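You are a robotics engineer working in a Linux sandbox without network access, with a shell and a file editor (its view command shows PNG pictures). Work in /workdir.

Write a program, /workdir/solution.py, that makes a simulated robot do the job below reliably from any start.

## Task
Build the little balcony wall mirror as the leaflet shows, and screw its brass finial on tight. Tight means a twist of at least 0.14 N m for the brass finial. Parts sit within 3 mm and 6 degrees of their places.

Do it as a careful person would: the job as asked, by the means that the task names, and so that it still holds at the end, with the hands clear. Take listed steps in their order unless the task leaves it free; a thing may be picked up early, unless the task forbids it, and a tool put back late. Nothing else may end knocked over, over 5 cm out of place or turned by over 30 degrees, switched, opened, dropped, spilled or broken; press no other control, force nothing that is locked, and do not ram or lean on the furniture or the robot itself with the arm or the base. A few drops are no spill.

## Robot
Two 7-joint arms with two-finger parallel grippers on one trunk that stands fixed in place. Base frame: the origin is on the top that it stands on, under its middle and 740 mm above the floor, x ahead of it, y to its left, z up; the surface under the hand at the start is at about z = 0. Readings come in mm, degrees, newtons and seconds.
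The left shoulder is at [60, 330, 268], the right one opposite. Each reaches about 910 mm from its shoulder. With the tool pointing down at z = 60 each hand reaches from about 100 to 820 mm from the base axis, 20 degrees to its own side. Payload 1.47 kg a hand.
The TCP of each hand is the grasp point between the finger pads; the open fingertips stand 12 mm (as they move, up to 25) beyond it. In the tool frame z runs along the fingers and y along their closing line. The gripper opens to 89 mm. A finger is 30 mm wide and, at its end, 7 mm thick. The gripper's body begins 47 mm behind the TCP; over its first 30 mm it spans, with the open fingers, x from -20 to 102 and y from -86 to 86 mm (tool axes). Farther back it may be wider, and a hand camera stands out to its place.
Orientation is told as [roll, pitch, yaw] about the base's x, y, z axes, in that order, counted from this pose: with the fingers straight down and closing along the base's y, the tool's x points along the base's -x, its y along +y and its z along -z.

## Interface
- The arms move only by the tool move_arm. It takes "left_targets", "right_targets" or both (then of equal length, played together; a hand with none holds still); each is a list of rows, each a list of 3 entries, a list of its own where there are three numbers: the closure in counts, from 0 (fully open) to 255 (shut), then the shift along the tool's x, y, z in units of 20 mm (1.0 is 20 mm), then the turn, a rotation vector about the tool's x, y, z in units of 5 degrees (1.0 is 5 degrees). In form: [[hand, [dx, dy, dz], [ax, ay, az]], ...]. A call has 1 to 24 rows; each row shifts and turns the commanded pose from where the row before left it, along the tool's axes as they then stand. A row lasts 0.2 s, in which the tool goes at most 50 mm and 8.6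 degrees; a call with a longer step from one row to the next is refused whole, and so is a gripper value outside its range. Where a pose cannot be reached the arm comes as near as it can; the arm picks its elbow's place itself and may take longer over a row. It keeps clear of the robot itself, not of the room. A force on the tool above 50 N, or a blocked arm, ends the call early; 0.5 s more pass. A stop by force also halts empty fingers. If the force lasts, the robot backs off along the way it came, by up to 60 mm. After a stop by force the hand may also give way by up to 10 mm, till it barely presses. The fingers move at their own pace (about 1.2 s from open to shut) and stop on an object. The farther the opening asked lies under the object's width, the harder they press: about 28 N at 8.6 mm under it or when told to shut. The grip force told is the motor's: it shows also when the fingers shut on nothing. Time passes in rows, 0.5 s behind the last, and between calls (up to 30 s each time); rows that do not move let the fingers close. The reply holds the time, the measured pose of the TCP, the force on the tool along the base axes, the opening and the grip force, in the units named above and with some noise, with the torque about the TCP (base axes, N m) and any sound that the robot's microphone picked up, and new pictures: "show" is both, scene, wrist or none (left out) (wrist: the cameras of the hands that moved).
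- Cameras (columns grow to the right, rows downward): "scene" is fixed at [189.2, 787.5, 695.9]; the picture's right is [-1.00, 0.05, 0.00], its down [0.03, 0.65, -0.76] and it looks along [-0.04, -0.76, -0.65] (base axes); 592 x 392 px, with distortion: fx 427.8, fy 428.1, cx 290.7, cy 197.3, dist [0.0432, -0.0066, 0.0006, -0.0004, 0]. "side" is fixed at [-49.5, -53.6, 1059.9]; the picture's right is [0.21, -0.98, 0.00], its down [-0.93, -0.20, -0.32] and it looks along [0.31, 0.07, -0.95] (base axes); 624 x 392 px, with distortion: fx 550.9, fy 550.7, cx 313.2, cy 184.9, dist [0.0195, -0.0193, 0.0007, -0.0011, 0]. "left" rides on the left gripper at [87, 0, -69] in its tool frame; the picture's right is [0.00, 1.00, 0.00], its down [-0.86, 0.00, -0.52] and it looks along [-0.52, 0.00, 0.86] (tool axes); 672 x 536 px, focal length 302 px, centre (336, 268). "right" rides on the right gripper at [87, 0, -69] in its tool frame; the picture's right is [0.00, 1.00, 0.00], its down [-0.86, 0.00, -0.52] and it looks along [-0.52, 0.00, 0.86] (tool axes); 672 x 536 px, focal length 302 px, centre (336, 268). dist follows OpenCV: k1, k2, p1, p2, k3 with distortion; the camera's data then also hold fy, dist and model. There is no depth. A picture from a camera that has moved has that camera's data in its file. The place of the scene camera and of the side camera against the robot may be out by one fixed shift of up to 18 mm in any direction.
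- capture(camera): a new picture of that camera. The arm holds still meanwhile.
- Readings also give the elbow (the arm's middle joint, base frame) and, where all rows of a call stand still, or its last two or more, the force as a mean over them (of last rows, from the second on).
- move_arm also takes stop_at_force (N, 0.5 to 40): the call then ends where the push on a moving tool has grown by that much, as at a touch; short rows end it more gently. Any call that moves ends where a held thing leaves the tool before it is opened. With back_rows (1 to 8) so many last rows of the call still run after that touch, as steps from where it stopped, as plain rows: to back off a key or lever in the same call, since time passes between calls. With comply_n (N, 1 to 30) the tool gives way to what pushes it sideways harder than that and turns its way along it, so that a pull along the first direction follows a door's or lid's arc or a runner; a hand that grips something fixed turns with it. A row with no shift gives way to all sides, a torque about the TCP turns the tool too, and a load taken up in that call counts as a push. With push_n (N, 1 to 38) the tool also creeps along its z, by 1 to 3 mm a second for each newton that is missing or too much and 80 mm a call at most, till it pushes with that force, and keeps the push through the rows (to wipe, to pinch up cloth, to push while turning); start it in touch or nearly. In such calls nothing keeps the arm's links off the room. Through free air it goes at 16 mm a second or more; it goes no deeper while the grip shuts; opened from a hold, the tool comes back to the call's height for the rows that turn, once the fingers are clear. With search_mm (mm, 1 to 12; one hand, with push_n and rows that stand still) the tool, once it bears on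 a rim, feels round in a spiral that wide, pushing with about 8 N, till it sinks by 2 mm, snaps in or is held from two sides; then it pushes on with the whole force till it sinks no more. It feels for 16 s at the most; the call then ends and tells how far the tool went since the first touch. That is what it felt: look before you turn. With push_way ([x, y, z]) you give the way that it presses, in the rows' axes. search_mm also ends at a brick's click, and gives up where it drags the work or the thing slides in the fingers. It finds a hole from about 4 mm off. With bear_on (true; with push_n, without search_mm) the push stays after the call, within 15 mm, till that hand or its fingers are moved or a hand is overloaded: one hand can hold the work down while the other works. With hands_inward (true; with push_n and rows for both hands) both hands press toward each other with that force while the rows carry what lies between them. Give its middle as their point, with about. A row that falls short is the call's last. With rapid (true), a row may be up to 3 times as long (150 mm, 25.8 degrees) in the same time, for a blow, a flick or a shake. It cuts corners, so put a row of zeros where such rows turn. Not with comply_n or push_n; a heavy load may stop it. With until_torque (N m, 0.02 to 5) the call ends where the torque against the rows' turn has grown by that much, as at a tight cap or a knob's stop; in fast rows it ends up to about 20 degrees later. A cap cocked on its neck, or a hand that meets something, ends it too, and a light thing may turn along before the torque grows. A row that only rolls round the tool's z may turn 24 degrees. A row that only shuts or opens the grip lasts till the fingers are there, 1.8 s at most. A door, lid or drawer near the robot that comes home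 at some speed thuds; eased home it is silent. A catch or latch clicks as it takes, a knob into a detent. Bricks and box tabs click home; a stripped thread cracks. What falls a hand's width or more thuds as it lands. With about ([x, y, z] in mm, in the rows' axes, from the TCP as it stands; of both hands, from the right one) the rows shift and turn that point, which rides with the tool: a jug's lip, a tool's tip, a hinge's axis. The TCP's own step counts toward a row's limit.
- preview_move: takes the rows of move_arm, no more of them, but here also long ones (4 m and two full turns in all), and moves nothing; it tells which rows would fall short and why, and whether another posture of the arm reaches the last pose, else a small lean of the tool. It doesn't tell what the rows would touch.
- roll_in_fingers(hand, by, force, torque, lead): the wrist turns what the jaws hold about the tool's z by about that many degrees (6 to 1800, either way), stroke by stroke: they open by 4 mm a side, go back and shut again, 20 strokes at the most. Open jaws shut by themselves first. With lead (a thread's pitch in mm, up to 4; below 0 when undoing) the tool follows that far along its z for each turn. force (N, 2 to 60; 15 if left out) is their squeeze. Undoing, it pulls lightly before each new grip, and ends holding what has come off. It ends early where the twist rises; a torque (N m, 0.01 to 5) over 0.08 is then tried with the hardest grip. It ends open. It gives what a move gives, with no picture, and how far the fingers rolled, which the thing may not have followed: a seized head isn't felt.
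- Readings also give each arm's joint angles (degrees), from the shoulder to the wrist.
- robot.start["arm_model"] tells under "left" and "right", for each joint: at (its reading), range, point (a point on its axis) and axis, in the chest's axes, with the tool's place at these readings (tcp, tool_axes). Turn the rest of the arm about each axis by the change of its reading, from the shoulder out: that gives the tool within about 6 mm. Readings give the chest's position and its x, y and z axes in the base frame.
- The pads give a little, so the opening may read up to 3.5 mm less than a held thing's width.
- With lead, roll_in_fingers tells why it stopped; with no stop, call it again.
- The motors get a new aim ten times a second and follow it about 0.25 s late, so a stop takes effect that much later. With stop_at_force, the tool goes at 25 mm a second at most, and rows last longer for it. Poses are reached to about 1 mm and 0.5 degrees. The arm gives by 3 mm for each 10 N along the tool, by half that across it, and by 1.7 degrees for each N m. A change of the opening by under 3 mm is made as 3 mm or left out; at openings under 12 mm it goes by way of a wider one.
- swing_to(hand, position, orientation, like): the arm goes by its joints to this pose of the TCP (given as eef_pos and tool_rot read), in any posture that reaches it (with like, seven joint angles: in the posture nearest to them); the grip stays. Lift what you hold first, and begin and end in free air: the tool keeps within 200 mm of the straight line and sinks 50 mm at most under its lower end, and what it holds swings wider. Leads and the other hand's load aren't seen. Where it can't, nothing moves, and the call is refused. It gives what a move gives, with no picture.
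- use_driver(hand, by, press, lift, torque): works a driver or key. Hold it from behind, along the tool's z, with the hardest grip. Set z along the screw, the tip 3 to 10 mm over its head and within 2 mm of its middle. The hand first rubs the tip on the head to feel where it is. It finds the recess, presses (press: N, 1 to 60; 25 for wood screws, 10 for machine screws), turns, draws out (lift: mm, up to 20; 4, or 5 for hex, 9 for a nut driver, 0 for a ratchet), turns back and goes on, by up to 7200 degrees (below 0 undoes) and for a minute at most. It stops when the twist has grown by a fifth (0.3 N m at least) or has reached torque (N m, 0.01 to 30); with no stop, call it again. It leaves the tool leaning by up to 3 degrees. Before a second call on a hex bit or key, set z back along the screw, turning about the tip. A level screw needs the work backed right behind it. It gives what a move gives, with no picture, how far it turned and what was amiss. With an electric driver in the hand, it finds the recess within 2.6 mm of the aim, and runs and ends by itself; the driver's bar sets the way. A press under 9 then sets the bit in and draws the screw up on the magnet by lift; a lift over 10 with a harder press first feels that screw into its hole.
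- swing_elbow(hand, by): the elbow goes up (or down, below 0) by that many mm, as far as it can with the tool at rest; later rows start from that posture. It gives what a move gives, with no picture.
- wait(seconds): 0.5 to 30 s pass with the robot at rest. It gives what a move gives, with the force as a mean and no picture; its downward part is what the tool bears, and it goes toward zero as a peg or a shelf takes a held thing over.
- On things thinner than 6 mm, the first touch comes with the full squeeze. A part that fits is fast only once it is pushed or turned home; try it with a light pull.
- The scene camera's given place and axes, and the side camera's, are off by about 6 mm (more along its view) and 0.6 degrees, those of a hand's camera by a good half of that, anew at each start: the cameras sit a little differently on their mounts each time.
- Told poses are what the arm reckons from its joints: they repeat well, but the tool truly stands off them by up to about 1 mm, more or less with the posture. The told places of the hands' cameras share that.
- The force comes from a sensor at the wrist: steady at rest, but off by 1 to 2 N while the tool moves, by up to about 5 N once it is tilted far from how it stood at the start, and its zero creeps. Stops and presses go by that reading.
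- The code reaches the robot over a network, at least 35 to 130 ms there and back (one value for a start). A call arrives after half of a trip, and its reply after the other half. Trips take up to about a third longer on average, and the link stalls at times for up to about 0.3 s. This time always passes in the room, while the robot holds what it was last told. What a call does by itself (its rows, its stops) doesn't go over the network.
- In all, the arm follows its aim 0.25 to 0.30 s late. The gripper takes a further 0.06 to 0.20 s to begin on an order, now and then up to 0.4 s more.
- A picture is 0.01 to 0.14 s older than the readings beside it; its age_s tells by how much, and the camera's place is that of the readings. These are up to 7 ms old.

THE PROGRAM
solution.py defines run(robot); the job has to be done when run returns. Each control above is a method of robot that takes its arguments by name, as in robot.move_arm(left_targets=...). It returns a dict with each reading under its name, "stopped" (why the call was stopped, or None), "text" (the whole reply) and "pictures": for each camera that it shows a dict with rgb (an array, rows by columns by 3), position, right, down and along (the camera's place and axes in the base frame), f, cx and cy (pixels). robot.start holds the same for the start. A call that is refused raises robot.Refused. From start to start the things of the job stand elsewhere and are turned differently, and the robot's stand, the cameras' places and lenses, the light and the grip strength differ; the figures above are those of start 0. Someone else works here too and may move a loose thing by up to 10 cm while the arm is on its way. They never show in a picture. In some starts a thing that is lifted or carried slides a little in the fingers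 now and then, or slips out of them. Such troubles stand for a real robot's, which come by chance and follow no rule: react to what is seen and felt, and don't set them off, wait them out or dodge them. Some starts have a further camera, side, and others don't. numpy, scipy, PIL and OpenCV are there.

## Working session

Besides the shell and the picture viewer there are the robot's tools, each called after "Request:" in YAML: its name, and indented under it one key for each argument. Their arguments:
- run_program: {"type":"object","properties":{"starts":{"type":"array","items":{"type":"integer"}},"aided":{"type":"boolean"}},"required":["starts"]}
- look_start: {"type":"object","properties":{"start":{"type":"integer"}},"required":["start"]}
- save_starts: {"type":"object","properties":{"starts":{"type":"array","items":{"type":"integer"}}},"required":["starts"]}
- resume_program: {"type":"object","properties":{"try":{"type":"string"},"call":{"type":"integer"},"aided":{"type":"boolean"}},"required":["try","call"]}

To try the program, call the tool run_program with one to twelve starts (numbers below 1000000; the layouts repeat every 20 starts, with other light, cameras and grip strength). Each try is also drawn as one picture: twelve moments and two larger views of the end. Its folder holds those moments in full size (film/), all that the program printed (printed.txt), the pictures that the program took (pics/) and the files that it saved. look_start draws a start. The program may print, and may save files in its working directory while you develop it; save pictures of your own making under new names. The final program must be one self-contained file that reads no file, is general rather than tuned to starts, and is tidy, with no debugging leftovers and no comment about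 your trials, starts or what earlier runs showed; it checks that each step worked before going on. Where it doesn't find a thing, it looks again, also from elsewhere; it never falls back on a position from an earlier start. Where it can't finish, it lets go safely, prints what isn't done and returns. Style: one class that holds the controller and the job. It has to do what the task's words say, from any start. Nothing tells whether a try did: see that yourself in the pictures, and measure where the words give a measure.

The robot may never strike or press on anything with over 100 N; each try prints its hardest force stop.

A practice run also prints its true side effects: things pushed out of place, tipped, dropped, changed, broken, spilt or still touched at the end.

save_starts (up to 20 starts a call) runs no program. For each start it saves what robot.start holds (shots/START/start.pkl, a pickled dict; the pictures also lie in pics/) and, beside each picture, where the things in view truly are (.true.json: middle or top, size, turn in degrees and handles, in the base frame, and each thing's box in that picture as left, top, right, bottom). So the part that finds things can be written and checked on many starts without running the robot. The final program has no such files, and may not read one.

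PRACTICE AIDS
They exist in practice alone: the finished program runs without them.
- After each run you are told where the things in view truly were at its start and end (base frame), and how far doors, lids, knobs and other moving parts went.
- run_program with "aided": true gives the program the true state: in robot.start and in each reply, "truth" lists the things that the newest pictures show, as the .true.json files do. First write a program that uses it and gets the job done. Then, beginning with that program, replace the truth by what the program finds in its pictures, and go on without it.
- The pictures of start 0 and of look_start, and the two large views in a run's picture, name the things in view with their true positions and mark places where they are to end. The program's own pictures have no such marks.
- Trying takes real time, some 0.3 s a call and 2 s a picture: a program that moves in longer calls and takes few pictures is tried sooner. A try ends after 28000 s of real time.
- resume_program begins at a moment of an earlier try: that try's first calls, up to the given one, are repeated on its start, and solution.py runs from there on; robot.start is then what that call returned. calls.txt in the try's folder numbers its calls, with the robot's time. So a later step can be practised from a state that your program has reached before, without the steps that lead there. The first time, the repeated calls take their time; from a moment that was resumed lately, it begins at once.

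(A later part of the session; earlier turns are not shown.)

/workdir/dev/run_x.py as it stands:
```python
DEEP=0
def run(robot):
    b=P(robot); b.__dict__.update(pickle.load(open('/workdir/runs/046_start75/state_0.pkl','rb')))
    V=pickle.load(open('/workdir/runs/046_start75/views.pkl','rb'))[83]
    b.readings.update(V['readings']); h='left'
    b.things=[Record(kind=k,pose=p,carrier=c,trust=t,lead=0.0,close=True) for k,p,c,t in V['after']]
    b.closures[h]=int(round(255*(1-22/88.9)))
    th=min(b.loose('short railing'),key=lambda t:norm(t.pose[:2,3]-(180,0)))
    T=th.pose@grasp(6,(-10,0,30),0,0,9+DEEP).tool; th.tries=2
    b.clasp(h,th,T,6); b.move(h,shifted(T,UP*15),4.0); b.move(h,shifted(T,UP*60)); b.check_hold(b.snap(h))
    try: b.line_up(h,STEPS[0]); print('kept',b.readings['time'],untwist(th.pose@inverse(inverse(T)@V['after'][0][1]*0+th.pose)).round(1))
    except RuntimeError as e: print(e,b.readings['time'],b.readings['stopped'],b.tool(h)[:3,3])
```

```bash
cd /workdir && cat src/60_handle.py src/65_pick.py
```

```text
    # ------------------------------------------------------------ choosing where to take hold

    def awkwardness(self, hand, tool, gaps, obstacles, least):
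        """The cost of coming straight down to this pose; infinite where the least room or the reach is lacking."""
        arm, room = self.arms[hand], 10.0
        for gap, rise in [(gap, 0) for gap in gaps] + [(max(gaps), rise) for rise in (8, 18, 35, 70, 130)]:
            points, margins = hand_cloud(gap)
            room = clearance(carry(tool, points) + UP * rise, margins, obstacles, room)
            if room < least:
                return np.inf
        angles = descent(arm, tool, 110)
        if angles is None or self.barred(hand, tool) or self.arm_room(hand, angles) < 5:
            return np.inf
        cramp = max(0, 30 - np.abs(arm.limits.T - angles).min())
        stretch = max(0, norm((carry(tool, (0, 0, -300)) - arm.points[0])[:2]) - 500)
        return 20 / (max(room, 0) + 1) - 1.8 + cramp / 12 + stretch / 60

    def preview(self, hand, poses):
        rows = [self.row(hand, a, b) for a, b in zip([self.tool(hand)] + poses, poses)]
        return self.call("preview_move", **{hand + "_targets": rows})["text"]

    def reaches(self, hand, tool, straight=False):
        """Asks the robot whether the hand gets there, in any posture or straight from where it is."""
        text = self.preview(hand, [tool])
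        return "every row is in reach" in text or (not straight and "another posture of the arm reaches" in text)

    def first_in_reach(self, hand, options):
        """The first option that the robot itself says it can reach, and also the pose on the way there."""
        for option in options:
            self.park(OTHER[hand])
            poses = option.tool, option.via
            if not self.barred(hand, option.tool) and all(self.reaches(hand, pose) for pose in poses):
                return option
            self.out_of_reach[hand].append((option.tool, 4))
        return None

    def ranked(self, hand, options, gaps, obstacles, least, slack=1.5):
        """Yields those of the options, each with a tool pose and a cost, that have room, the cheapest first."""
        def rated(option):
            option.cost += self.awkwardness(hand, option.tool, gaps, obstacles, least)
            return [option] if option.cost < np.inf else []

        return cheapest_first(options, rated, slack)

    def screwing_arc(self, hand, tool, centre):
        """How far the hand has room to turn on about the upright through the centre."""
        points, margins = hand_cloud(FINIAL_GRIP.width + 20)
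        obstacles = self.berth(hand) + self.stand() + self.room(25)
        most = int(min(STROKE, roll_left(self.arms[hand], tool) - 20))
        return next((angle - 20 for angle in range(0, most + 1, 20) if clearance(
            carry(spun(tool, centre, angle), points), margins, obstacles, 21) < 20), most)

    def seatings(self, hand, step, thing, hold, width, least=1.5):
        """Yields the ways to bring a part that lies so in the hand to its seat; best is to face the sill's front."""
        seat, options, (points, margins) = self.sill.pose @ step.seat, [], hand_cloud(width)
        above = carry(shifted(seat, UP * (step.entry + 70)), SHAPES[step.kind].points)
        for turn in likenesses(step.kind) if clearance(above, LOAD_BERTH, self.berth(hand)) > least + 3 else ():
            tool = seat @ turn @ inverse(hold)
            facing = np.cos(np.radians(heading_of(tool) - bearing(self.sill.pose[:3, 1])))
            blind = step.kind in PAIRS + RAILINGS and facing < -0.5
            tipped = tool @ wedge(step.kind, hold)[0]
            arc = self.screwing_arc(hand, tool, seat[:3, 3]) if step.kind == "finial" else STROKE
            if arc >= 60 and clearance(carry(tipped, points), margins, self.berth(hand) + self.stand(), 5) > least:
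                options.append(Record(tool=tool, via=tipped, seat=step.seat @ turn, arc=arc,
                                      cost=1 - facing + 3 * blind + (STROKE - arc) / 20))
        return self.ranked(hand, options, (width, width + 10), self.obstacles(hand, thing), least)

    def free_spots(self, hand, thing):
        """The places on the table or in a tray that are most open and easiest to reach, each with a cost."""
        spots = np.array([(x, y, self.floor_at((x, y))) for x in range(160, 561, 20)
                          for y in range(self.table_end + 220, 561, 20)])
        floors = [SHAPES[kind].solids[0] for kind in TRAYS]
        boxes = [(inverse(pose), box) for pose, solids in self.scenery(thing) + self.stand() for box in solids
                 if not any(box is floor for floor in floors)]
        low, high = (np.min([distance(carry(back, spots + UP * z), box) for back, box in boxes], axis=0).clip(0, 140)
                     for z in (6, 110))
        stretch = np.abs(norm((spots - self.arms[hand].points[0])[:, :2], axis=1) - 350)
        haul = norm(spots - self.place_of(thing)[:3, 3], axis=1) + np.abs(spots[:, 1])
        costs = (280 - low - high) / 40 + stretch / 50 + haul / 300 + 99 * ((low < 50) | (high < 75))
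        chosen = []
        for i in np.argsort(costs):
            if len(chosen) < 6 and costs[i] < 99 and all(norm(spots[i] - spot) > 70 for _, spot in chosen):
                chosen.append((costs[i], spots[i]))
        return chosen

    def landings(self, hand, thing, spots, dearest, hold, width):
        """Yields the ways to put down a part that lies so in the hand: upright, else lying, else to topple."""
        model, options = SHAPES[thing.kind], []
        upright = np.degrees(np.arctan2(hold[0, 2], -hold[2, 2]))
        lying = upright - np.copysign(90, upright)
        for lean in {lying, *(np.clip(upright, -most, most) for most in (0, 30, STEEPEST))}:
            tool = tool_pose((0, 0, 0), 0, lean)
            tilt, foot = tilt_of(tool @ hold), carry(tool @ hold, model.points)[:, 2].min()
            lowest = min((carry(tool, points)[:, 2] - margins).min()
                         for points, margins in map(hand_cloud, (width, width + 10)))
            fall = max(0, foot - lowest + 0.6)
            tool = shifted(tool, np.r_[-carry(tool @ hold, model.middle)[:2], fall - foot])
            price = 10 * fall + (tilt / 15 if tilt < STANDS[thing.kind] else LYING if abs(tilt - 90) < 3 else TOPPLING)
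            if abs(lean) <= STEEPEST and price < dearest:
                options += [Record(tool=frame(spot, yaw=heading) @ tool, via=frame(spot + UP * 80, yaw=heading) @ tool,
                                   cost=cost + price) for cost, spot in spots for heading in range(0, 360, 30)]
        return self.ranked(hand, options, (width, width + 10), self.obstacles(hand, thing), 0.5, np.inf)

    def plans(self, hand, step, thing, dearest=None):
        """Yields the ways to take the thing and seat it, or else to put it down at less than the dearest price."""
        obstacles, own = self.obstacles(hand, thing), self.solids_of([thing])
        sequel = (functools.partial(self.seatings, hand, step, thing) if dearest is None else
                  functools.partial(self.landings, hand, thing, self.free_spots(hand, thing), dearest))

        def worked_out(choice):
            gap = choice.width + 16
            tools = [thing.pose @ turn @ choice.tool for turn in likenesses(thing.kind)]
            options = [Record(tool=tool, cost=choice.cost + tilt_of(tool @ FINGERS_DOWN) / 30)
                       for tool in tools if abs(tool[2, 1]) < 0.1 and tool[2, 2] < -0.4]
            if not options or clearance(carry(options[0].tool, hand_cloud(gap)[0]), 0.0, own) < 3:
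                return []
            options = best_of(self.ranked(hand, options, (choice.width, gap), obstacles, 0.7), 6)
            sequels = best_of(sequel(inverse(choice.tool), choice.width), 3) if options else []
            return [Record(hand=hand, tool=option.tool, via=shifted(option.tool, UP * 110), grasp=choice,
                           sequels=sequels, cost=option.cost + sequels[0].cost) for option in options if sequels]

        return cheapest_first((GRASPS if dearest is None else SPARE_GRASPS)[thing.kind], worked_out, 4.0)

    def leads_on(self, hand, step, pose):
        """Whether a part put down in this pose can be taken again to be seated, or from lying to be stood up."""
        thing = Record(kind=step.kind, pose=self.settled(step.kind, pose), carrier=None)
        prices = (None,) if tilt_of(thing.pose) < 45 else (None, LYING)
        return any(next(self.plans(side, step, thing, price), None) for side in (hand, OTHER[hand]) for price in prices)

    def plan_grasp(self, hand, step, thing, dearest):
        return next((plan for plan in self.plans(hand, step, thing, dearest)
                     if self.first_in_reach(hand, plan.sequels) and self.first_in_reach(hand, [plan])), None)

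    def choose(self, step, thing):
        """The plan for taking the thing, and whether its grasp serves to seat it. The nearer hand is asked first."""
        for dearest, good in ((None, 8), (TOPPLING, 16)):
            plans = []
            for hand in sorted(SIDES, key=lambda hand: -SIDES[hand] * thing.pose[1, 3]):
                if not any(plan.cost < good for plan in plans):
                    plans += filter(None, [self.plan_grasp(hand, step, thing, dearest)])
            if plans:
                return best_of(plans)[0], dearest is None
        self.out_of_reach = {hand: [] for hand in SIDES}
        self.lose(thing)
        raise RuntimeError(f"there is no way to take the {step.kind}")

    # ------------------------------------------------------------ picking up

    def find_again(self, hand, kind, plan):
        """Looks once more; gives the thing and the tool's pose for it, or None if the plan no longer holds."""
        view = self.snap(hand)
        self.review(view)
        for thing in self.loose(kind):
            shown = self.track(view, thing)
            tool = min((thing.pose @ turn @ plan.grasp.tool for turn in likenesses(kind)),
                       key=lambda tool: sum(apart(tool, plan.tool)))
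            if max(apart(tool, plan.tool)) > 10:
                continue
            gaps = (plan.grasp.width, plan.grasp.width + 16)
            if not shown:
                thing.trust = 0.0
            elif self.awkwardness(hand, tool, gaps, self.obstacles(hand, thing), 0.0) == np.inf:
                return None
            elif self.reaches(hand, tool, True):
                return thing, tool
            self.out_of_reach[hand].append((plan.tool, 8))
        return None

    def pick(self, hand, kind, plan, tries):
        """Comes down in stages, looking at each, and lifts the thing if it is where planned."""
        self.park(OTHER[hand])
        self.set_gap(hand, plan.grasp.width + 16)
        self.travel(hand, plan.tool, UP * 110)
        found = self.find_again(hand, kind, plan)
        if found:
            thing, plan.tool = found
            top = carry(thing.pose, SHAPES[kind].points)[:, 2].max()
            lowest = carry(plan.tool, hand_cloud(plan.grasp.width + 16)[0])[:, 2].min()
            self.move(hand, shifted(plan.tool, UP * (top - lowest + 12)))
            found = self.find_again(hand, kind, plan)
        if found:
            thing, tool = found
            thing.tries = tries
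            self.clasp(hand, thing, tool, plan.grasp.width)
            self.move(hand, shifted(tool, UP * 15), 4.0)
            self.move(hand, shifted(tool, UP * 60))
            self.check_hold(self.snap(hand))

    def clasp(self, hand, thing, tool, width):
        self.move(hand, shifted(tool, UP * (self.tool(hand)[2, 3] - tool[2, 3] - 4)))
        self.move(hand, tool, 4.0, stop_at_force=6)
        self.set_gap(hand, 0)
        if not width - 4 < self.gap(hand) < width + 2:
            self.set_gap(hand, width + 16)
            raise RuntimeError(f"the fingers missed the {thing.kind}")
        thing.pose = thing.taken = inverse(self.tool(hand)) @ self.place_of(thing)
        thing.carrier, thing.hand, thing.width, thing.doubtful = hand, hand, width, False

    def fit_hold(self, view, thing, spread, slides=(0,), swings=(0,), **options):
        """The best fit of a held part, from where it would be after each slide and swing between the pads."""
        tool, gap = self.tool(thing.hand), self.gap(thing.hand)
        pads = frame((0, 0, fingertip(gap) - 8))
        blockers = [(tool, gripper_solids(gap + 7)[0])] + self.blockers(view, [thing])[1:]
        guesses = (tool @ pads @ frame((0, 0, slide), pitch=swing) @ inverse(pads) @ thing.taken
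                   for slide in slides for swing in swings)
        return max((fit(view, SHAPES[thing.kind], guess, tool @ pads, spread, blockers, **options)
                    for guess in guesses), key=lambda result: result.hits)

    def check_hold(self, view):
        """Finds how the part lies between the fingers: as it was taken, unless it has plainly slid or swung."""
        thing, loose = self.load(view.hand), (0.8, 0.7, 4, 0.4, 5, 0.4)
        if view.gap < thing.width - 4:
            raise RuntimeError(f"the {thing.kind} has slipped out")
        kept, slid = self.fit_hold(view, thing, (0.4, 0.7, 0.3, 0.4, 0.5, 0.4)), self.fit_hold(view, thing, loose)
        if kept.seen < 0.4:
            return
        if max(kept.match, slid.match) < 0.4 and thing.width != BY_FACES:
            slid = self.fit_hold(view, thing, loose, (0, 8), SWINGS)
        if max(kept.match, slid.match) < (0.4 if thing.kind in RAILINGS else GLIMPSED):
            thing.tries = 0
            raise RuntimeError(f"the {thing.kind} lies in the fingers in no known way")
        if slid.match > kept.match + 0.1 and slid.hits > kept.hits:
            kept, thing.taken = slid, inverse(view.tool) @ slid.pose
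        thing.pose = inverse(view.tool) @ kept.pose

    def show_hold(self, hand):
        """A hand sees its railing only edge on, so it holds it up for the other hand to see how it hangs."""
        thing, other = self.load(hand), OTHER[hand]
        self.travel(hand, tool_pose((350, SIDES[hand] * 200, 330), 180))
        self.travel(other, viewpoint(carry(self.tool(hand), (0, 0, 50)), 300, SIDES[hand] * 90, -45))
        result = self.fit_hold(self.snap(other), thing, (10, 0.7, 10, 0.4, 8, 0.4), (0, 12, 24), SWINGS,
                               reaches=(12, 8, 5, 3, 2, 2))
        if result.match > GLIMPSED:
            thing.pose = thing.taken = inverse(self.tool(hand)) @ result.pose
        self.park(other)

    def hand_over(self, hand):
        """Turns a railing that is held by its edges upright in the air, where the other hand takes it from above."""
        thing, other = self.load(hand), OTHER[hand]
        giver = inverse(thing.pose)
        level = frame((400, 0, 380), yaw=-SIDES[hand] * 90 - bearing(giver[:3, 2])) @ giver
        self.travel(hand, tool_pose((380, SIDES[hand] * 220, 420), bearing(-level[:3, 0])))
        self.travel(hand, level)
        self.check_hold(self.snap(hand))
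        taker = self.place_of(thing) @ grasp(BY_FACES, (-giver[0, 3], 0, 30), 90 - 90 * np.sign(giver[0, 3]), 0, 9).tool
        self.set_gap(other, BY_FACES + 20)
        self.travel(other, taker, UP * 60)
        with contextlib.suppress(RuntimeError):
            self.clasp(other, thing, taker, BY_FACES)
        empty = OTHER[thing.hand]
        self.set_gap(empty, self.gap(empty) + 16)
        self.move(empty, self.tool(empty) @ frame((0, 0, -70)))
        self.park(empty)

    def fetch(self, step):
        """Takes the step's part and gives it. With one hold it gets two tries at its seat, or none."""
        for _ in range(10):
            for thing in filter(None, map(self.load, SIDES)):
                thing.tries -= 1
                if thing.width == BY_EDGES and not thing.doubtful:
                    self.hand_over(thing.hand)
                elif thing.width == BY_FACES and thing.doubtful:
                    with contextlib.suppress(RuntimeError):
                        self.show_hold(thing.hand)
                if thing.tries >= 0:
                    return thing
                self.set_aside(thing.hand)
            thing = self.locate(step.hand, step.kind)
            if step.kind in self.upset and not thing.close:
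                next(self.inspect(step.hand, thing), None)
                thing = self.locate(step.hand, step.kind)
            plan, direct = self.choose(step, thing)
            self.pick(plan.hand, step.kind, plan, 2 if direct else 0)
        raise RuntimeError(f"the {step.kind} is not where it seems to be")
```

```bash
cd /workdir && cat src/70_place.py src/80_job.py
```

```text
    # ------------------------------------------------------------ putting down

    def press_down(self, hand, goal, force=4):
        """Sinks gently to the goal. Tells how far above it the hand has stopped."""
        self.play(hand, self.rows(hand, goal, 1.5, 1.0), stop_at_force=force)
        return self.tool(hand)[2, 3] - goal[2, 3]

    def feel_in(self, hand, goal, slack):
        """Sinks to within the slack of the goal if it can, and tells how far above it the hand has ended.

        Wherever the part meets a rim it is lifted and tried beside, as long as it lies in the fingers as it did.
        """
        thing, hold = self.load(hand), self.load(hand).pose
        first = best = short = self.press_down(hand, goal)
        middle, hops = goal, iter(HOPS)
        for count in range(len(HOPS)):
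            if short < slack:
                break
            if count % 12 == 5:
                self.check_hold(self.snap(hand))
                if max(apart(hold, thing.pose)) > 2:
                    break
            if short < best - 0.6:
                best, middle, hops = short, goal, iter(HOPS)
            goal = shifted(middle, carry(frame(yaw=heading_of(middle)), next(hops)))
            self.move(hand, shifted(self.tool(hand), 2 * UP))
            self.move(hand, shifted(goal, (best + 2) * UP))
            short = self.press_down(hand, goal, 4 if best > first - 3 else 8)
        return short

    def withdraw(self, hand, width):
        self.set_gap(hand, width + 10)
        self.move(hand, shifted(self.tool(hand), UP * 25), 8.0)
        self.move(hand, shifted(self.tool(hand), UP * 60))

    def set_aside(self, hand):
        """Puts the held part down on a free spot, if it can on one from which the work can go on."""
        thing, step = self.load(hand), STEPS[self.steps_done]
        with contextlib.suppress(RuntimeError):
            self.check_hold(self.snap(hand))
        options = self.landings(hand, thing, self.free_spots(hand, thing), np.inf, thing.pose, thing.width)
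        likely = best_of(options, 24)
        useful = (option for option in likely if self.leads_on(hand, step, option.tool @ thing.pose))
        plan = self.first_in_reach(hand, itertools.chain(useful, likely, options))
        if plan is None:
            thing.tries = 1
            raise RuntimeError(f"there is no room to put the {thing.kind} down")
        self.travel(hand, plan.tool, UP * 80)
        if (not self.play(hand, self.rows(hand, shifted(plan.tool, UP * 15), 25), stop_at_force=6)
                or self.press_down(hand, shifted(plan.tool, -5 * UP)) > 15):
            if not thing.doubtful:
                raise self.dead_end(hand, f"meets something where it would put the {thing.kind} down")
            self.upset.add(thing.kind)
        thing.carrier, thing.pose = None, self.settled(thing.kind, self.place_of(thing))
        self.withdraw(hand, thing.width)
        self.review(self.snap(hand))

    def line_up(self, hand, step):
        """Brings the part over its seat. Gives the plan, whose seat is turned as the part is."""
        thing = self.load(hand)
        for attempt in range(5):
            self.locate(hand, "sill")
            plan = self.first_in_reach(hand, self.seatings(hand, step, thing, thing.pose, thing.width, -1.5))
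            if plan is None:
                raise RuntimeError(f"the {hand} hand finds no way to the seat of the {step.kind}")
            offsets = [carry(frame(yaw=heading_of(plan.tool)), (ahead, 0, step.entry + 70)) for ahead in (80, 40, 0)]
            self.travel(hand, plan.tool, next(
                (offset for offset in offsets if step.kind == "canopy"
                 and self.free(hand, [shifted(plan.tool, offset)], 20, 15)), offsets[-1]))
            for rise in (8, 5):
                view = self.snap(hand)
                self.check_hold(view)
                blockers = self.blockers(view, [self.sill])
                in_view = visible_contour(view, self.shape_of("sill"), self.sill.pose, blockers)[1]
                if not self.track(view, self.sill) and (in_view > 0.3 or (attempt, rise) == (0, 8)):
                    self.sill.trust = 0.0
                    self.review(view, [("sill",)])
                    break
                goal = self.sill.pose @ plan.seat @ inverse(thing.pose)
                if max(apart(goal, plan.tool)) > 10:
                    break
                if not self.reaches(hand, goal @ wedge(step.kind, thing.pose)[0], True):
                    raise self.dead_end(hand, f"cannot come down to the seat of the {step.kind}")
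                self.move(hand, shifted(goal, UP * (step.entry + rise)), 5.0, stop_at_force=6)
            else:
                return plan
        raise RuntimeError("the sill is not where it seems to be")

    def wedge_in(self, hand, step, goal):
        """Dips a railing's corner into the slot, slides it to the slot's end and levels it. Gives the new goal."""
        hold, back = self.load(hand).pose, WEDGES[step.kind][1]
        tilt, end = wedge(step.kind, hold)
        along = end * (goal @ hold)[:3, 0]
        dipped = shifted(goal @ tilt, 3.5 * UP - back * along)
        self.move(hand, shifted(dipped, UP * (step.entry + 1.5)))
        for slide in (back + 0.6, 1.2, 1.2, 1.2) if self.feel_in(hand, dipped, 1.5) < 1.5 else ():
            self.play(hand, self.rows(hand, shifted(self.tool(hand), slide * along), 1.5), stop_at_force=2.5)
            dipped = self.tool(hand)
            goal = shifted(goal, (1, 1, 0) * (dipped @ inverse(tilt) - goal)[:3, 3])
            if self.press_down(hand, shifted(goal, 2.5 * UP), 6) < 1.0 and not self.readings["stopped"]:
                return goal
            self.move(hand, dipped)
        raise RuntimeError(f"the {step.kind} does not go into its slot")

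    def insert(self, hand, step):
        """Lowers the held part into its seat and lets go of it once it is seen to be there."""
        seat, thing = self.line_up(hand, step).seat, self.load(hand)
        goal = self.sill.pose @ seat @ inverse(thing.pose)
        if step.kind in WEDGES:
            goal = self.wedge_in(hand, step, goal)
        if self.feel_in(hand, shifted(goal, -5 * UP), 7.5) < 0.7:
            raise RuntimeError(f"the {step.kind} meets no seat")
        self.check_hold(self.snap(hand))
        miss = untwist(inverse(self.sill.pose @ seat) @ self.place_of(thing))
        if abs(miss[2]) > 3 or norm(miss[3:5]) > 4:
            raise RuntimeError(f"the {step.kind} does not go into its seat")
        thing.carrier, thing.pose = "sill", seat
        self.withdraw(hand, thing.width)

    def shows_seated(self, view, thing):
        self.track(view, self.sill)
        seat = self.place_of(thing)
        middle = frame(carry(seat, SHAPES[thing.kind].middle))
        result = fit(view, SHAPES[thing.kind], seat, middle, (1, 1, 2, 1, 1, 1), self.blockers(view, [thing]))
        return result.seen > 0.4 and result.match > 0.4 and norm(result.change[:3]) < 3 and norm(result.change[3:6]) < 5

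    def check_seat(self, hand, thing):
        """Makes sure of the part from where the hand is, or else from other sides."""
        views = itertools.chain([self.snap(hand)], itertools.islice(self.inspect(hand, thing), 3))
        if not any(self.shows_seated(view, thing) for view in views):
            self.lose(thing)
            raise RuntimeError(f"the {thing.kind} is not in its seat")

    # ------------------------------------------------------------ the finial

    def start_thread(self, hand, step):
        """Feels the height of the stud's top with the finial's rim, sets its hole on the stud and turns it on."""
        plan, finial = self.line_up(hand, step), self.load(hand)
        goal = self.sill.pose @ plan.seat @ inverse(finial.pose)
        beside = goal @ frame((0, 4, 0))
        self.move(hand, shifted(beside, UP * (step.entry + 4)))
        rim = self.press_down(hand, beside)
        if abs(rim - step.entry) > 3:
            raise RuntimeError("the finial does not meet the stud")
        for pose in (beside, goal):
            self.move(hand, shifted(pose, UP * (rim + 2)))
        sunk = rim - self.feel_in(hand, goal, rim - 1.5)
        if sunk < 1.5:
            raise RuntimeError("the finial does not go onto the stud")
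        arc = self.arc_in_reach(hand, finial, plan.arc)
        aside = (inverse(self.sill.pose) @ self.place_of(finial))[:2, 3]
        finial.carrier, finial.pose = "sill", shifted(step.seat, (*aside, step.entry - sunk))
        finial.twist, finial.beyond, finial.tries = 0.0, 0, 2
        self.stroke(hand, step, finial, arc)

    def arc_in_reach(self, hand, finial, most):
        """How far the robot says that the hand can turn on about the finial, with some to spare."""
        poses = [spun(self.tool(hand), self.place_of(finial)[:3, 3], angle) for angle in range(20, most + 21, 20)]
        while len(poses) > 2:
            if "every row is in reach" in self.preview(hand, poses):
                return 20 * len(poses) - 20
            poses.pop()
        raise self.dead_end(hand, "has no room to turn the finial")

    def spin(self, hand, pivot, angle, shift=np.zeros(3), **options):
        """Turns the tool clockwise about the upright through the pivot, which is a point in its own frame."""
        count, tool = int(abs(angle) / 8) + 2, self.tool(hand)
        row = self.row(hand, tool, shifted(spun(tool, carry(tool, pivot), angle / count), shift / count))
        if not self.play(hand, [row] * count, **options):
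            raise self.dead_end(hand, "is stopped as it turns")

    def stroke(self, hand, step, finial, arc):
        """Turns the finial on, then lets go and turns back. It ends early where the fingers slide down to the dome.

        So that the mirror stays where it is, the hand presses it onto the table and gives way to it sideways.
        """
        pivot, heading = carry(inverse(self.tool(hand)), self.place_of(finial)[:3, 3]), heading_of(self.tool(hand))
        lowest = (self.sill.pose @ step.seat @ FINIAL_GRIP.tool)[2, 3] - 3.3
        zero, torque, turned = self.readings[hand + "_torque"][2], 0.0, 0
        try:
            self.set_gap(hand, 0)
            if abs(self.gap(hand) - FINIAL_GRIP.width) > 3:
                raise RuntimeError("the fingers missed the finial")
            while turned < arc - 10 and self.tool(hand)[2, 3] > lowest and not is_tight(finial):
                angle, before = 3 if max(torque, finial.twist / 2) > 0.05 else 15, torque
                give = np.multiply(self.readings[hand + "_force"], (0.08, 0.08, 0))
                self.spin(hand, pivot, angle, give, push_n=6 + 15 * finial.twist)
                torque, turned = self.readings[hand + "_torque"][2] - zero, turned + angle
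                finial.beyond += angle * (finial.twist >= TIGHT)
                finial.twist = max(finial.twist, (before + torque) / 2)
        finally:
            finial.pose[2, 3] = max(step.seat[2, 3], finial.pose[2, 3] - PITCH * turned / 360)
            self.play(hand, self.rows(hand, shifted(self.tool(hand), 3 * UP), 25))
            self.set_gap(hand, FINIAL_GRIP.width + 20)
            self.spin(hand, pivot, 45 - (heading - heading_of(self.tool(hand)) + 45) % 360)

    def follow(self, hand, finial):
        """Finds the finial on its stud in front of the open fingers, and from that how the mirror has shifted."""
        view, pose = self.snap(hand), self.place_of(finial)
        result = fit(view, SHAPES["finial"], pose, pose, (3, 3, 0.5, 0.3, 0.3, 1), self.blockers(view, [finial]))
        finial.tries = 2 if result.match > 0.4 else finial.tries - 1
        if finial.tries < 0:
            self.lose(finial)
        if finial.tries < 2:
            self.sill.trust = 0.0
            raise RuntimeError("the finial is not where it seems to be")
        self.sill.pose = shifted(self.sill.pose, (result.pose - pose)[:3, 3] * (1, 1, 0))

    def fasten(self, hand, step, finial):
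        """Takes hold of the finial on its stud again and again, till it is tight."""
        self.locate(hand, "sill")
        hold = inverse(FINIAL_GRIP.tool)
        plan = self.first_in_reach(hand, self.seatings(hand, step, finial, hold, FINIAL_GRIP.width))
        if plan is None:
            raise RuntimeError(f"the {hand} hand finds no way to the finial")
        if max(apart(self.tool(hand), plan.tool)) > 20:
            self.set_gap(hand, FINIAL_GRIP.width + 20)
            self.travel(hand, plan.tool, UP * 50)
        for _ in range(4000 // plan.arc):
            self.follow(hand, finial)
            tool = self.sill.pose @ frame(finial.pose[:3, 3] - step.seat[:3, 3]) @ plan.seat @ FINIAL_GRIP.tool
            self.move(hand, tool, 5.0, stop_at_force=15)
            self.stroke(hand, step, finial, self.arc_in_reach(hand, finial, plan.arc))
            if is_tight(finial):
                return self.withdraw(hand, FINIAL_GRIP.width + 10)
        raise RuntimeError("the finial does not get tight")

    # ------------------------------------------------------------ the whole job

    def add(self, step):
        """Does one of the leaflet's steps, or after a setback what remains of it."""
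        built = [thing for thing in self.things if thing.carrier == "sill"]
        if len(built) > self.steps_done:
            thing = min(built, key=lambda thing: apart(thing.pose, step.seat)[0])
        else:
            thing = self.fetch(step)
            (self.start_thread if step.kind == "finial" else self.insert)(thing.hand, step)
        if step.kind == "finial" and not is_tight(thing):
            self.fasten(thing.hand, step, thing)
        self.check_seat(thing.hand, thing)
        self.steps_done += 1

    def lose(self, thing):
        """Forgets where the thing is, and that it was upright."""
        self.things = [other for other in self.things if other is not thing]
        self.upset.add(thing.kind)
        self.memory = []

    def recover(self):
        """After a setback the hands rise clear; what they should not hold they let go first."""
        for hand in SIDES:
            with contextlib.suppress(RuntimeError, self.robot.Refused):
                if not self.load(hand) and self.closures[hand] == 255:
                    self.set_gap(hand, self.gap(hand) + 12)
                rise = min(80, 300 - self.tool(hand)[2, 3])
                if rise > 0:
                    self.play(hand, self.rows(hand, shifted(self.tool(hand), UP * rise), 5), stop_at_force=10)
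            if self.load(hand):
                self.load(hand).doubtful = True
                if self.gap(hand) < self.load(hand).width - 4:
                    self.lose(self.load(hand))

    def persist(self, action, *arguments, tries=12):
        """Tries the action till it works, and tells whether it did."""
        for _ in range(tries):
            try:
                action(*arguments)
                return True
            except (RuntimeError, self.robot.Refused) as setback:
                print(f"Setback: {setback}.")
                self.recover()
        return False

    def build(self):
        if all(self.persist(self.survey, hand, tries=3) for hand in ("right", "left")):
            all(self.persist(self.add, step) for step in STEPS)
        for hand in SIDES:
            if self.load(hand):
                self.persist(self.set_aside, hand, tries=3)
            self.persist(self.park, hand, tries=3)
        if self.steps_done < len(STEPS):
            print("Not done:", ", ".join(step.kind for step in STEPS[self.steps_done:]))
        else:
            print("The mirror is built and its finial is tight.")
```

```bash
cd /workdir && sed -i 's/^DEEP=0/DEEP=8/' dev/run_x.py && ./mk.sh run_x && cat mk.sh dev/final.sh dev/prac.py dev/run_a.py
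```

```text
2022 solution.py
#!/bin/sh
cd /workdir && cat src/*.py dev/prac.py dev/$1.py > solution.py && python3 -c "exec(open('solution.py').read().replace(\"open('log.txt','w')\",'None'))" && wc -l solution.py
#!/bin/sh
cd /workdir && { cat src/*.py | sed -e :a -e '/^\n*$/{$d;N;ba' -e '}'; printf '\n\ndef run(robot):\n    MirrorBuilder(robot).build()\n'; } > solution.py && python3 -c "exec(open('solution.py').read())" && wc -l solution.py


# ---- practice wrapper (logging only)
import pickle,time,traceback
np.set_printoptions(precision=1,suppress=True,linewidth=200)
KIND={'mirror wall sill':'sill','short railing':'short railing','long railing':'long railing','turned pillar':'pillar','red canopy':'canopy','white dome':'dome','brass finial':'finial','balcony mirror leaflet':'leaflet','canopy tray':'canopy tray','railing tray':'railing tray'}
LOG=open('log.txt','w')
def log(*a): print(*a,file=LOG,flush=True)
def brief(p): return '%s y%.1f t%.1f'%(p[:3,3].round(1),bearing(p[:3,0]) if tilt_of(p)<45 or abs(p[2,0])<0.5 else bearing(p[:3,2]),tilt_of(p))
_fit=fit; FITS=[]
def fit(view,model,guess,pivot,spread,*a,**k):
    r=_fit(view,model,guess,pivot,spread,*a,**k); FITS.append(r); del FITS[:-60]; return r
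class P(MirrorBuilder):
    n=0; views=None
    def call(self,control,**a):
        try: r=super().call(control,**a)
        except self.robot.Refused as e: log('   REFUSED',control,str(e)[:200]); raise
        self.n+=1
        h=a.get('hand') or ('left' if 'left_targets' in a else 'right')
        if control=='preview_move': 'every row' in r['text'] or 'another posture' in r['text'] or log('   #%d preview'%self.n,h,r['text'].split('row 1:')[-1][:80])
        elif control!='capture' and ('short' in r['text'] or (r['stopped'] and 'as much as was asked' not in r['stopped']) or set(a)-{'left_targets','right_targets','hand','position','orientation','like','stop_at_force','push_n'} or 'sound' in r['text'].lower() or 'hear' in r['text'].lower()):
            log('   #%d t%.0f'%(self.n,r['time']),control,{k:v for k,v in a.items() if 'targets' not in k and k not in('hand','position','orientation','like')},'->',np.array(r[h+'_eef_pos']),'F',np.array(r[h+'_force']),'gap',r[h+'_finger_gap'],'|',r['stopped'],'|',' '.join(l for l in r['text'].split('\n') if not l.startswith(('left_','right_','time','chest','left joints','right joints','stopped')))[:260])
        return r
    def snap(self,hand):
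        v=super().snap(hand); v.n=self.n
        self.views=self.views or {}
        self.views[self.n]=dict(camera=v.camera,focal=v.focal,centre=v.centre,tool=v.tool,gap=v.gap,hand=hand,gains=np.median(self.casts[hand],axis=0),truth=self.readings.get('truth'),readings={k:x for k,x in self.readings.items() if k.startswith(('left_','right_'))},before=[(t.kind,self.place_of(t),t.carrier,t.trust) for t in self.things])
        self.last=self.n
        return v
    def note(self,view):
        self.views[view.n]['after']=[(t.kind,self.place_of(t),t.carrier,t.trust) for t in self.things]; self.views[view.n]['camera']=view.camera
    def review(self,view,*a,**k):
        t0=time.process_time(); super().review(view,*a,**k); self.note(view)
        if not (a or k): log('#%d review %s %.1fs:'%(view.n,view.hand,time.process_time()-t0),' '.join('%s%s:%.2f%s'%(t.kind[:3],t.kind.split()[-1][0],t.trust,self.err(t,view)) for t in sorted(self.things,key=lambda t:list(SHAPES).index(t.kind)) if not t.carrier))
    def err(self,t,view):
        tr=[x for x in self.views[view.n]['truth'] or [] if KIND.get(x['name'])==t.kind]
        if not tr or t.kind=='leaflet': return ''
        m=SHAPES[t.kind]; pts=surface(m.solids,400.); c=carry(self.place_of(t),(pts.min(0)+pts.max(0))/2)
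        x=min(tr,key=lambda x:norm(c-x['centre'])); e=norm(c-x['centre']); dy=wrapped(bearing(self.place_of(t)[:3,0])-x['yaw']) if m.period else 0
        if m.period==180: dy=wrapped(2*dy)/2
        dt=tilt_of(self.place_of(t))-x.get('tilt',0)
        return '(e%.0f,%.0f,%.0f)'%(e,dy,dt) if e>2.5 or abs(dy)>2.5 or abs(dt)>5 else ''
    def survey(self,hand):
        super().survey(hand); log('calibrated',hand,untwist(self.mounts[hand]).round(1).tolist(),'sill',brief(self.sill.pose),'table',self.table_end)
    def stash(self,name):
        pickle.dump({k:getattr(self,k) for k in ('things','mounts','casts','closures','upset','out_of_reach','arms','n','steps_done','table_end')},open('state_%s.pkl'%name,'wb')); log('STASH',name,'call',self.n)
    def restore(self,run,name):
        self.__dict__.update(pickle.load(open('/workdir/runs/%s/state_%s.pkl'%(run,name),'rb'))); self.call('wait',seconds=0.5)
    def save(self):
        pickle.dump(self.views,open('views.pkl','wb'))
    def leads_on(self,hand,step,pose):
        t0=time.process_time(); r=super().leads_on(hand,step,pose); log('leads_on',r,brief(pose),'%.1fs'%(time.process_time()-t0)); return r
    def plan_grasp(self,hand,step,thing,*a):
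        t0=time.process_time(); n=self.n; p=super().plan_grasp(hand,step,thing,*a)
        log('plan',hand,'land' if a[0] else 'seat',thing.kind,brief(thing.pose),'%.1fs %d previews'%(time.process_time()-t0,self.n-n),p and ('cost %.1f tool %s hd %.0f lean %.0f local %s'%(p.cost,p.tool[:3,3],bearing(p.tool[:3,1])-90,np.degrees(np.arcsin(p.tool[2,0])),p.grasp.tool[:3,3])))
        return p
    def check_hold(self,view):
        t=self.load(view.hand)
        old=t.pose; del FITS[:]
        try: super().check_hold(view)
        finally:
            self.note(view)
            log('#%d hold'%view.n,t.kind,' '.join('m%.2f s%.2f'%(r.match,r.seen) for r in FITS[:2]),'wide%.2f'%max(r.match for r in FITS[2:]) if FITS[2:] else '',untwist(t.pose@inverse(old)).round(1).tolist(),'gap',view.gap)
    def show_hold(self,hand):
        t=self.load(hand); old=t.pose; del FITS[:]
        super().show_hold(hand); f=max(FITS,key=lambda r:r.hits)
        log('#%d SHOW'%self.last,t.kind,'m%.2f s%.2f'%(f.match,f.seen),untwist(t.pose@inverse(old)).round(1).tolist())
    def hand_over(self,hand):
        t=self.load(hand); log('#%d HANDOVER'%self.n,hand); super().hand_over(hand); log('#%d HANDED'%self.n,t.hand,t.width)
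    def shows_seated(self,view,thing):
        r=super().shows_seated(view,thing); self.note(view); f=FITS[-1]
        log('#%d SEAT'%view.n,thing.kind,r,'m%.2f s%.2f'%(f.match,f.seen),f.change.round(1).tolist()); return r
    def add(self,step):
        i=[j for j,x in enumerate(STEPS) if x is step][0]
        if i not in self.stashed: self.stash(i); self.stashed=self.stashed+(i,)
        log('==== STEP',i,step.kind,'t%.0f'%self.readings['time']); super().add(step)
    stashed=()
    def recover(self):
        log('SETBACK #%d'%self.n,traceback.format_exc().strip().split('\n')[-1],'|',' '.join(f.name for f in traceback.extract_tb(__import__('sys').exc_info()[2])[1:])); super().recover()
    def stroke(self,hand,step,finial,arc):
        p=self.tool(hand)
        try: super().stroke(hand,step,finial,arc)
        finally: log('TORQUE %.2f'%finial.twist,finial.beyond,self.yaws(),self.fol,'#%d arc'%self.n,arc,'from',p[:3,3].round(1),'hd %.0f'%heading_of(p),'left %.1f'%(finial.pose[2,3]-167.3),'z',self.zs[:1],self.zs[-2:],'F %.1f %.1f'%(max(self.fs+(0,)),np.mean(self.fs or 0)),' '.join(self.rolls)); self.rolls=self.zs=self.fs=()
    def track(self,view,thing):
        old=thing.pose; r=super().track(view,thing)
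        if thing.kind=='sill' and self.load(view.hand): log('#%d sill'%view.n,r,'%.2f'%thing.trust,untwist(inverse(old)@thing.pose).round(2).tolist(),'z%.2f'%thing.pose[2,3])
        return r
    def spin(self,hand,c,*a,**k):
        super().spin(hand,c,*a,**k); r=self.readings; self.rolls=self.rolls+(('%.0f:'%a[0] if a[0]!=15 else '')+'%.0f'%(100*r[hand+'_torque'][2]),); self.zs+=(r[hand+'_eef_pos'][2],); self.fs+=(norm(r[hand+'_force'][:2]),)
    rolls=zs=fs=()
    def yaws(self):
        T={x['name']:x for x in self.readings.get('truth') or []}
        try: return 'sill %s %.0f rel %.0f'%(T['mirror wall sill']['centre'][:2],T['mirror wall sill']['yaw'],wrapped(T['mirror wall sill']['yaw']-T['brass finial']['yaw']))
        except KeyError: return ''
    def follow(self,hand,finial):
        old=self.sill.pose
        try: super().follow(hand,finial)
        finally:
            T={x['name']:x for x in self.readings.get('truth') or []}; f=FITS[-1]
            self.fol='fol m%.2f s%.2f %s'%(f.match,f.seen,f.change[:3].round(1).tolist())
    fol=''
    def start_thread(self,hand,step):
        self.stash('thread'); super().start_thread(hand,step)
    def press_down(self,hand,goal,*a,**k):
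        r=super().press_down(hand,goal,*a,**k); log('PRESS',self.load(hand).kind,'short %.1f'%r,'at',self.tool(hand)[:3,3].round(2).tolist(),'F',self.readings[hand+'_force'],'T',self.readings[hand+'_torque'],'#%d'%self.n); return r
def run(robot):
    b=P(robot)
    try: b.build()
    except Exception: log(traceback.format_exc()); print('CRASH',traceback.format_exc()[-200:])
    b.save()
```

Request:
resume_program:
  try: "046_start75"
  call: 83
  aided: true

```text
start 75: the program ran to its end; ended at 163 s after 17 calls; force stops 0; side effects: jh side1 is still touched; picture: runs/048_start75/film.png
truly, at the start (base frame, mm): mirror wall sill middle [351.0, 3.0, 88.0], turned 81.0 degrees; short railing middle [262.0, 346.0, 24.0], turned -80.0 degrees; short railing middle [279.0, 251.0, 24.0], turned -80.0 degrees; long railing middle [330.0, 309.0, 24.0], turned -80.0 degrees; turned pillar middle [212.0, 329.0, 66.0], turned -80.0 degrees; turned pillar middle [226.0, 250.0, 66.0], turned -80.0 degrees; red canopy middle [345.0, -282.0, 16.0], turned -89.0 degrees; white dome middle [240.0, -220.0, 19.0], turned 110.0 degrees; brass finial middle [136.0, -210.0, 10.0], turned 33.0 degrees; railing tray middle [276.0, 300.0, 8.0], turned -80.0 degrees; balcony mirror leaflet middle [539.0, -270.0, 133.0], turned -86.0 degrees; canopy tray middle [306.0, -283.0, 7.0], turned -89.0 degrees
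truly, at the end (base frame, mm): mirror wall sill middle [351.0, 3.0, 88.0], turned 81.0 degrees; short railing middle [347.0, -64.0, 43.0], turned 171.0 degrees; short railing middle [279.0, 251.0, 24.0], turned -80.0 degrees; long railing middle [329.0, 309.0, 24.0], turned -80.0 degrees; turned pillar middle [211.0, 328.0, 66.0], turned -80.0 degrees; turned pillar middle [225.0, 250.0, 66.0], turned -80.0 degrees; red canopy middle [345.0, -282.0, 16.0], turned -89.0 degrees; white dome middle [240.0, -220.0, 19.0], turned 110.0 degrees; brass finial middle [136.0, -210.0, 10.0], turned 33.0 degrees; canopy tray middle [306.0, -283.0, 7.0], turned -89.0 degrees; balcony mirror leaflet middle [539.0, -270.0, 133.0], turned -86.0 degrees; railing tray middle [275.0, 300.0, 8.0], turned -80.0 degrees
kept 162.5 [ 0.  0. -0. -0. -0.  0.]
```

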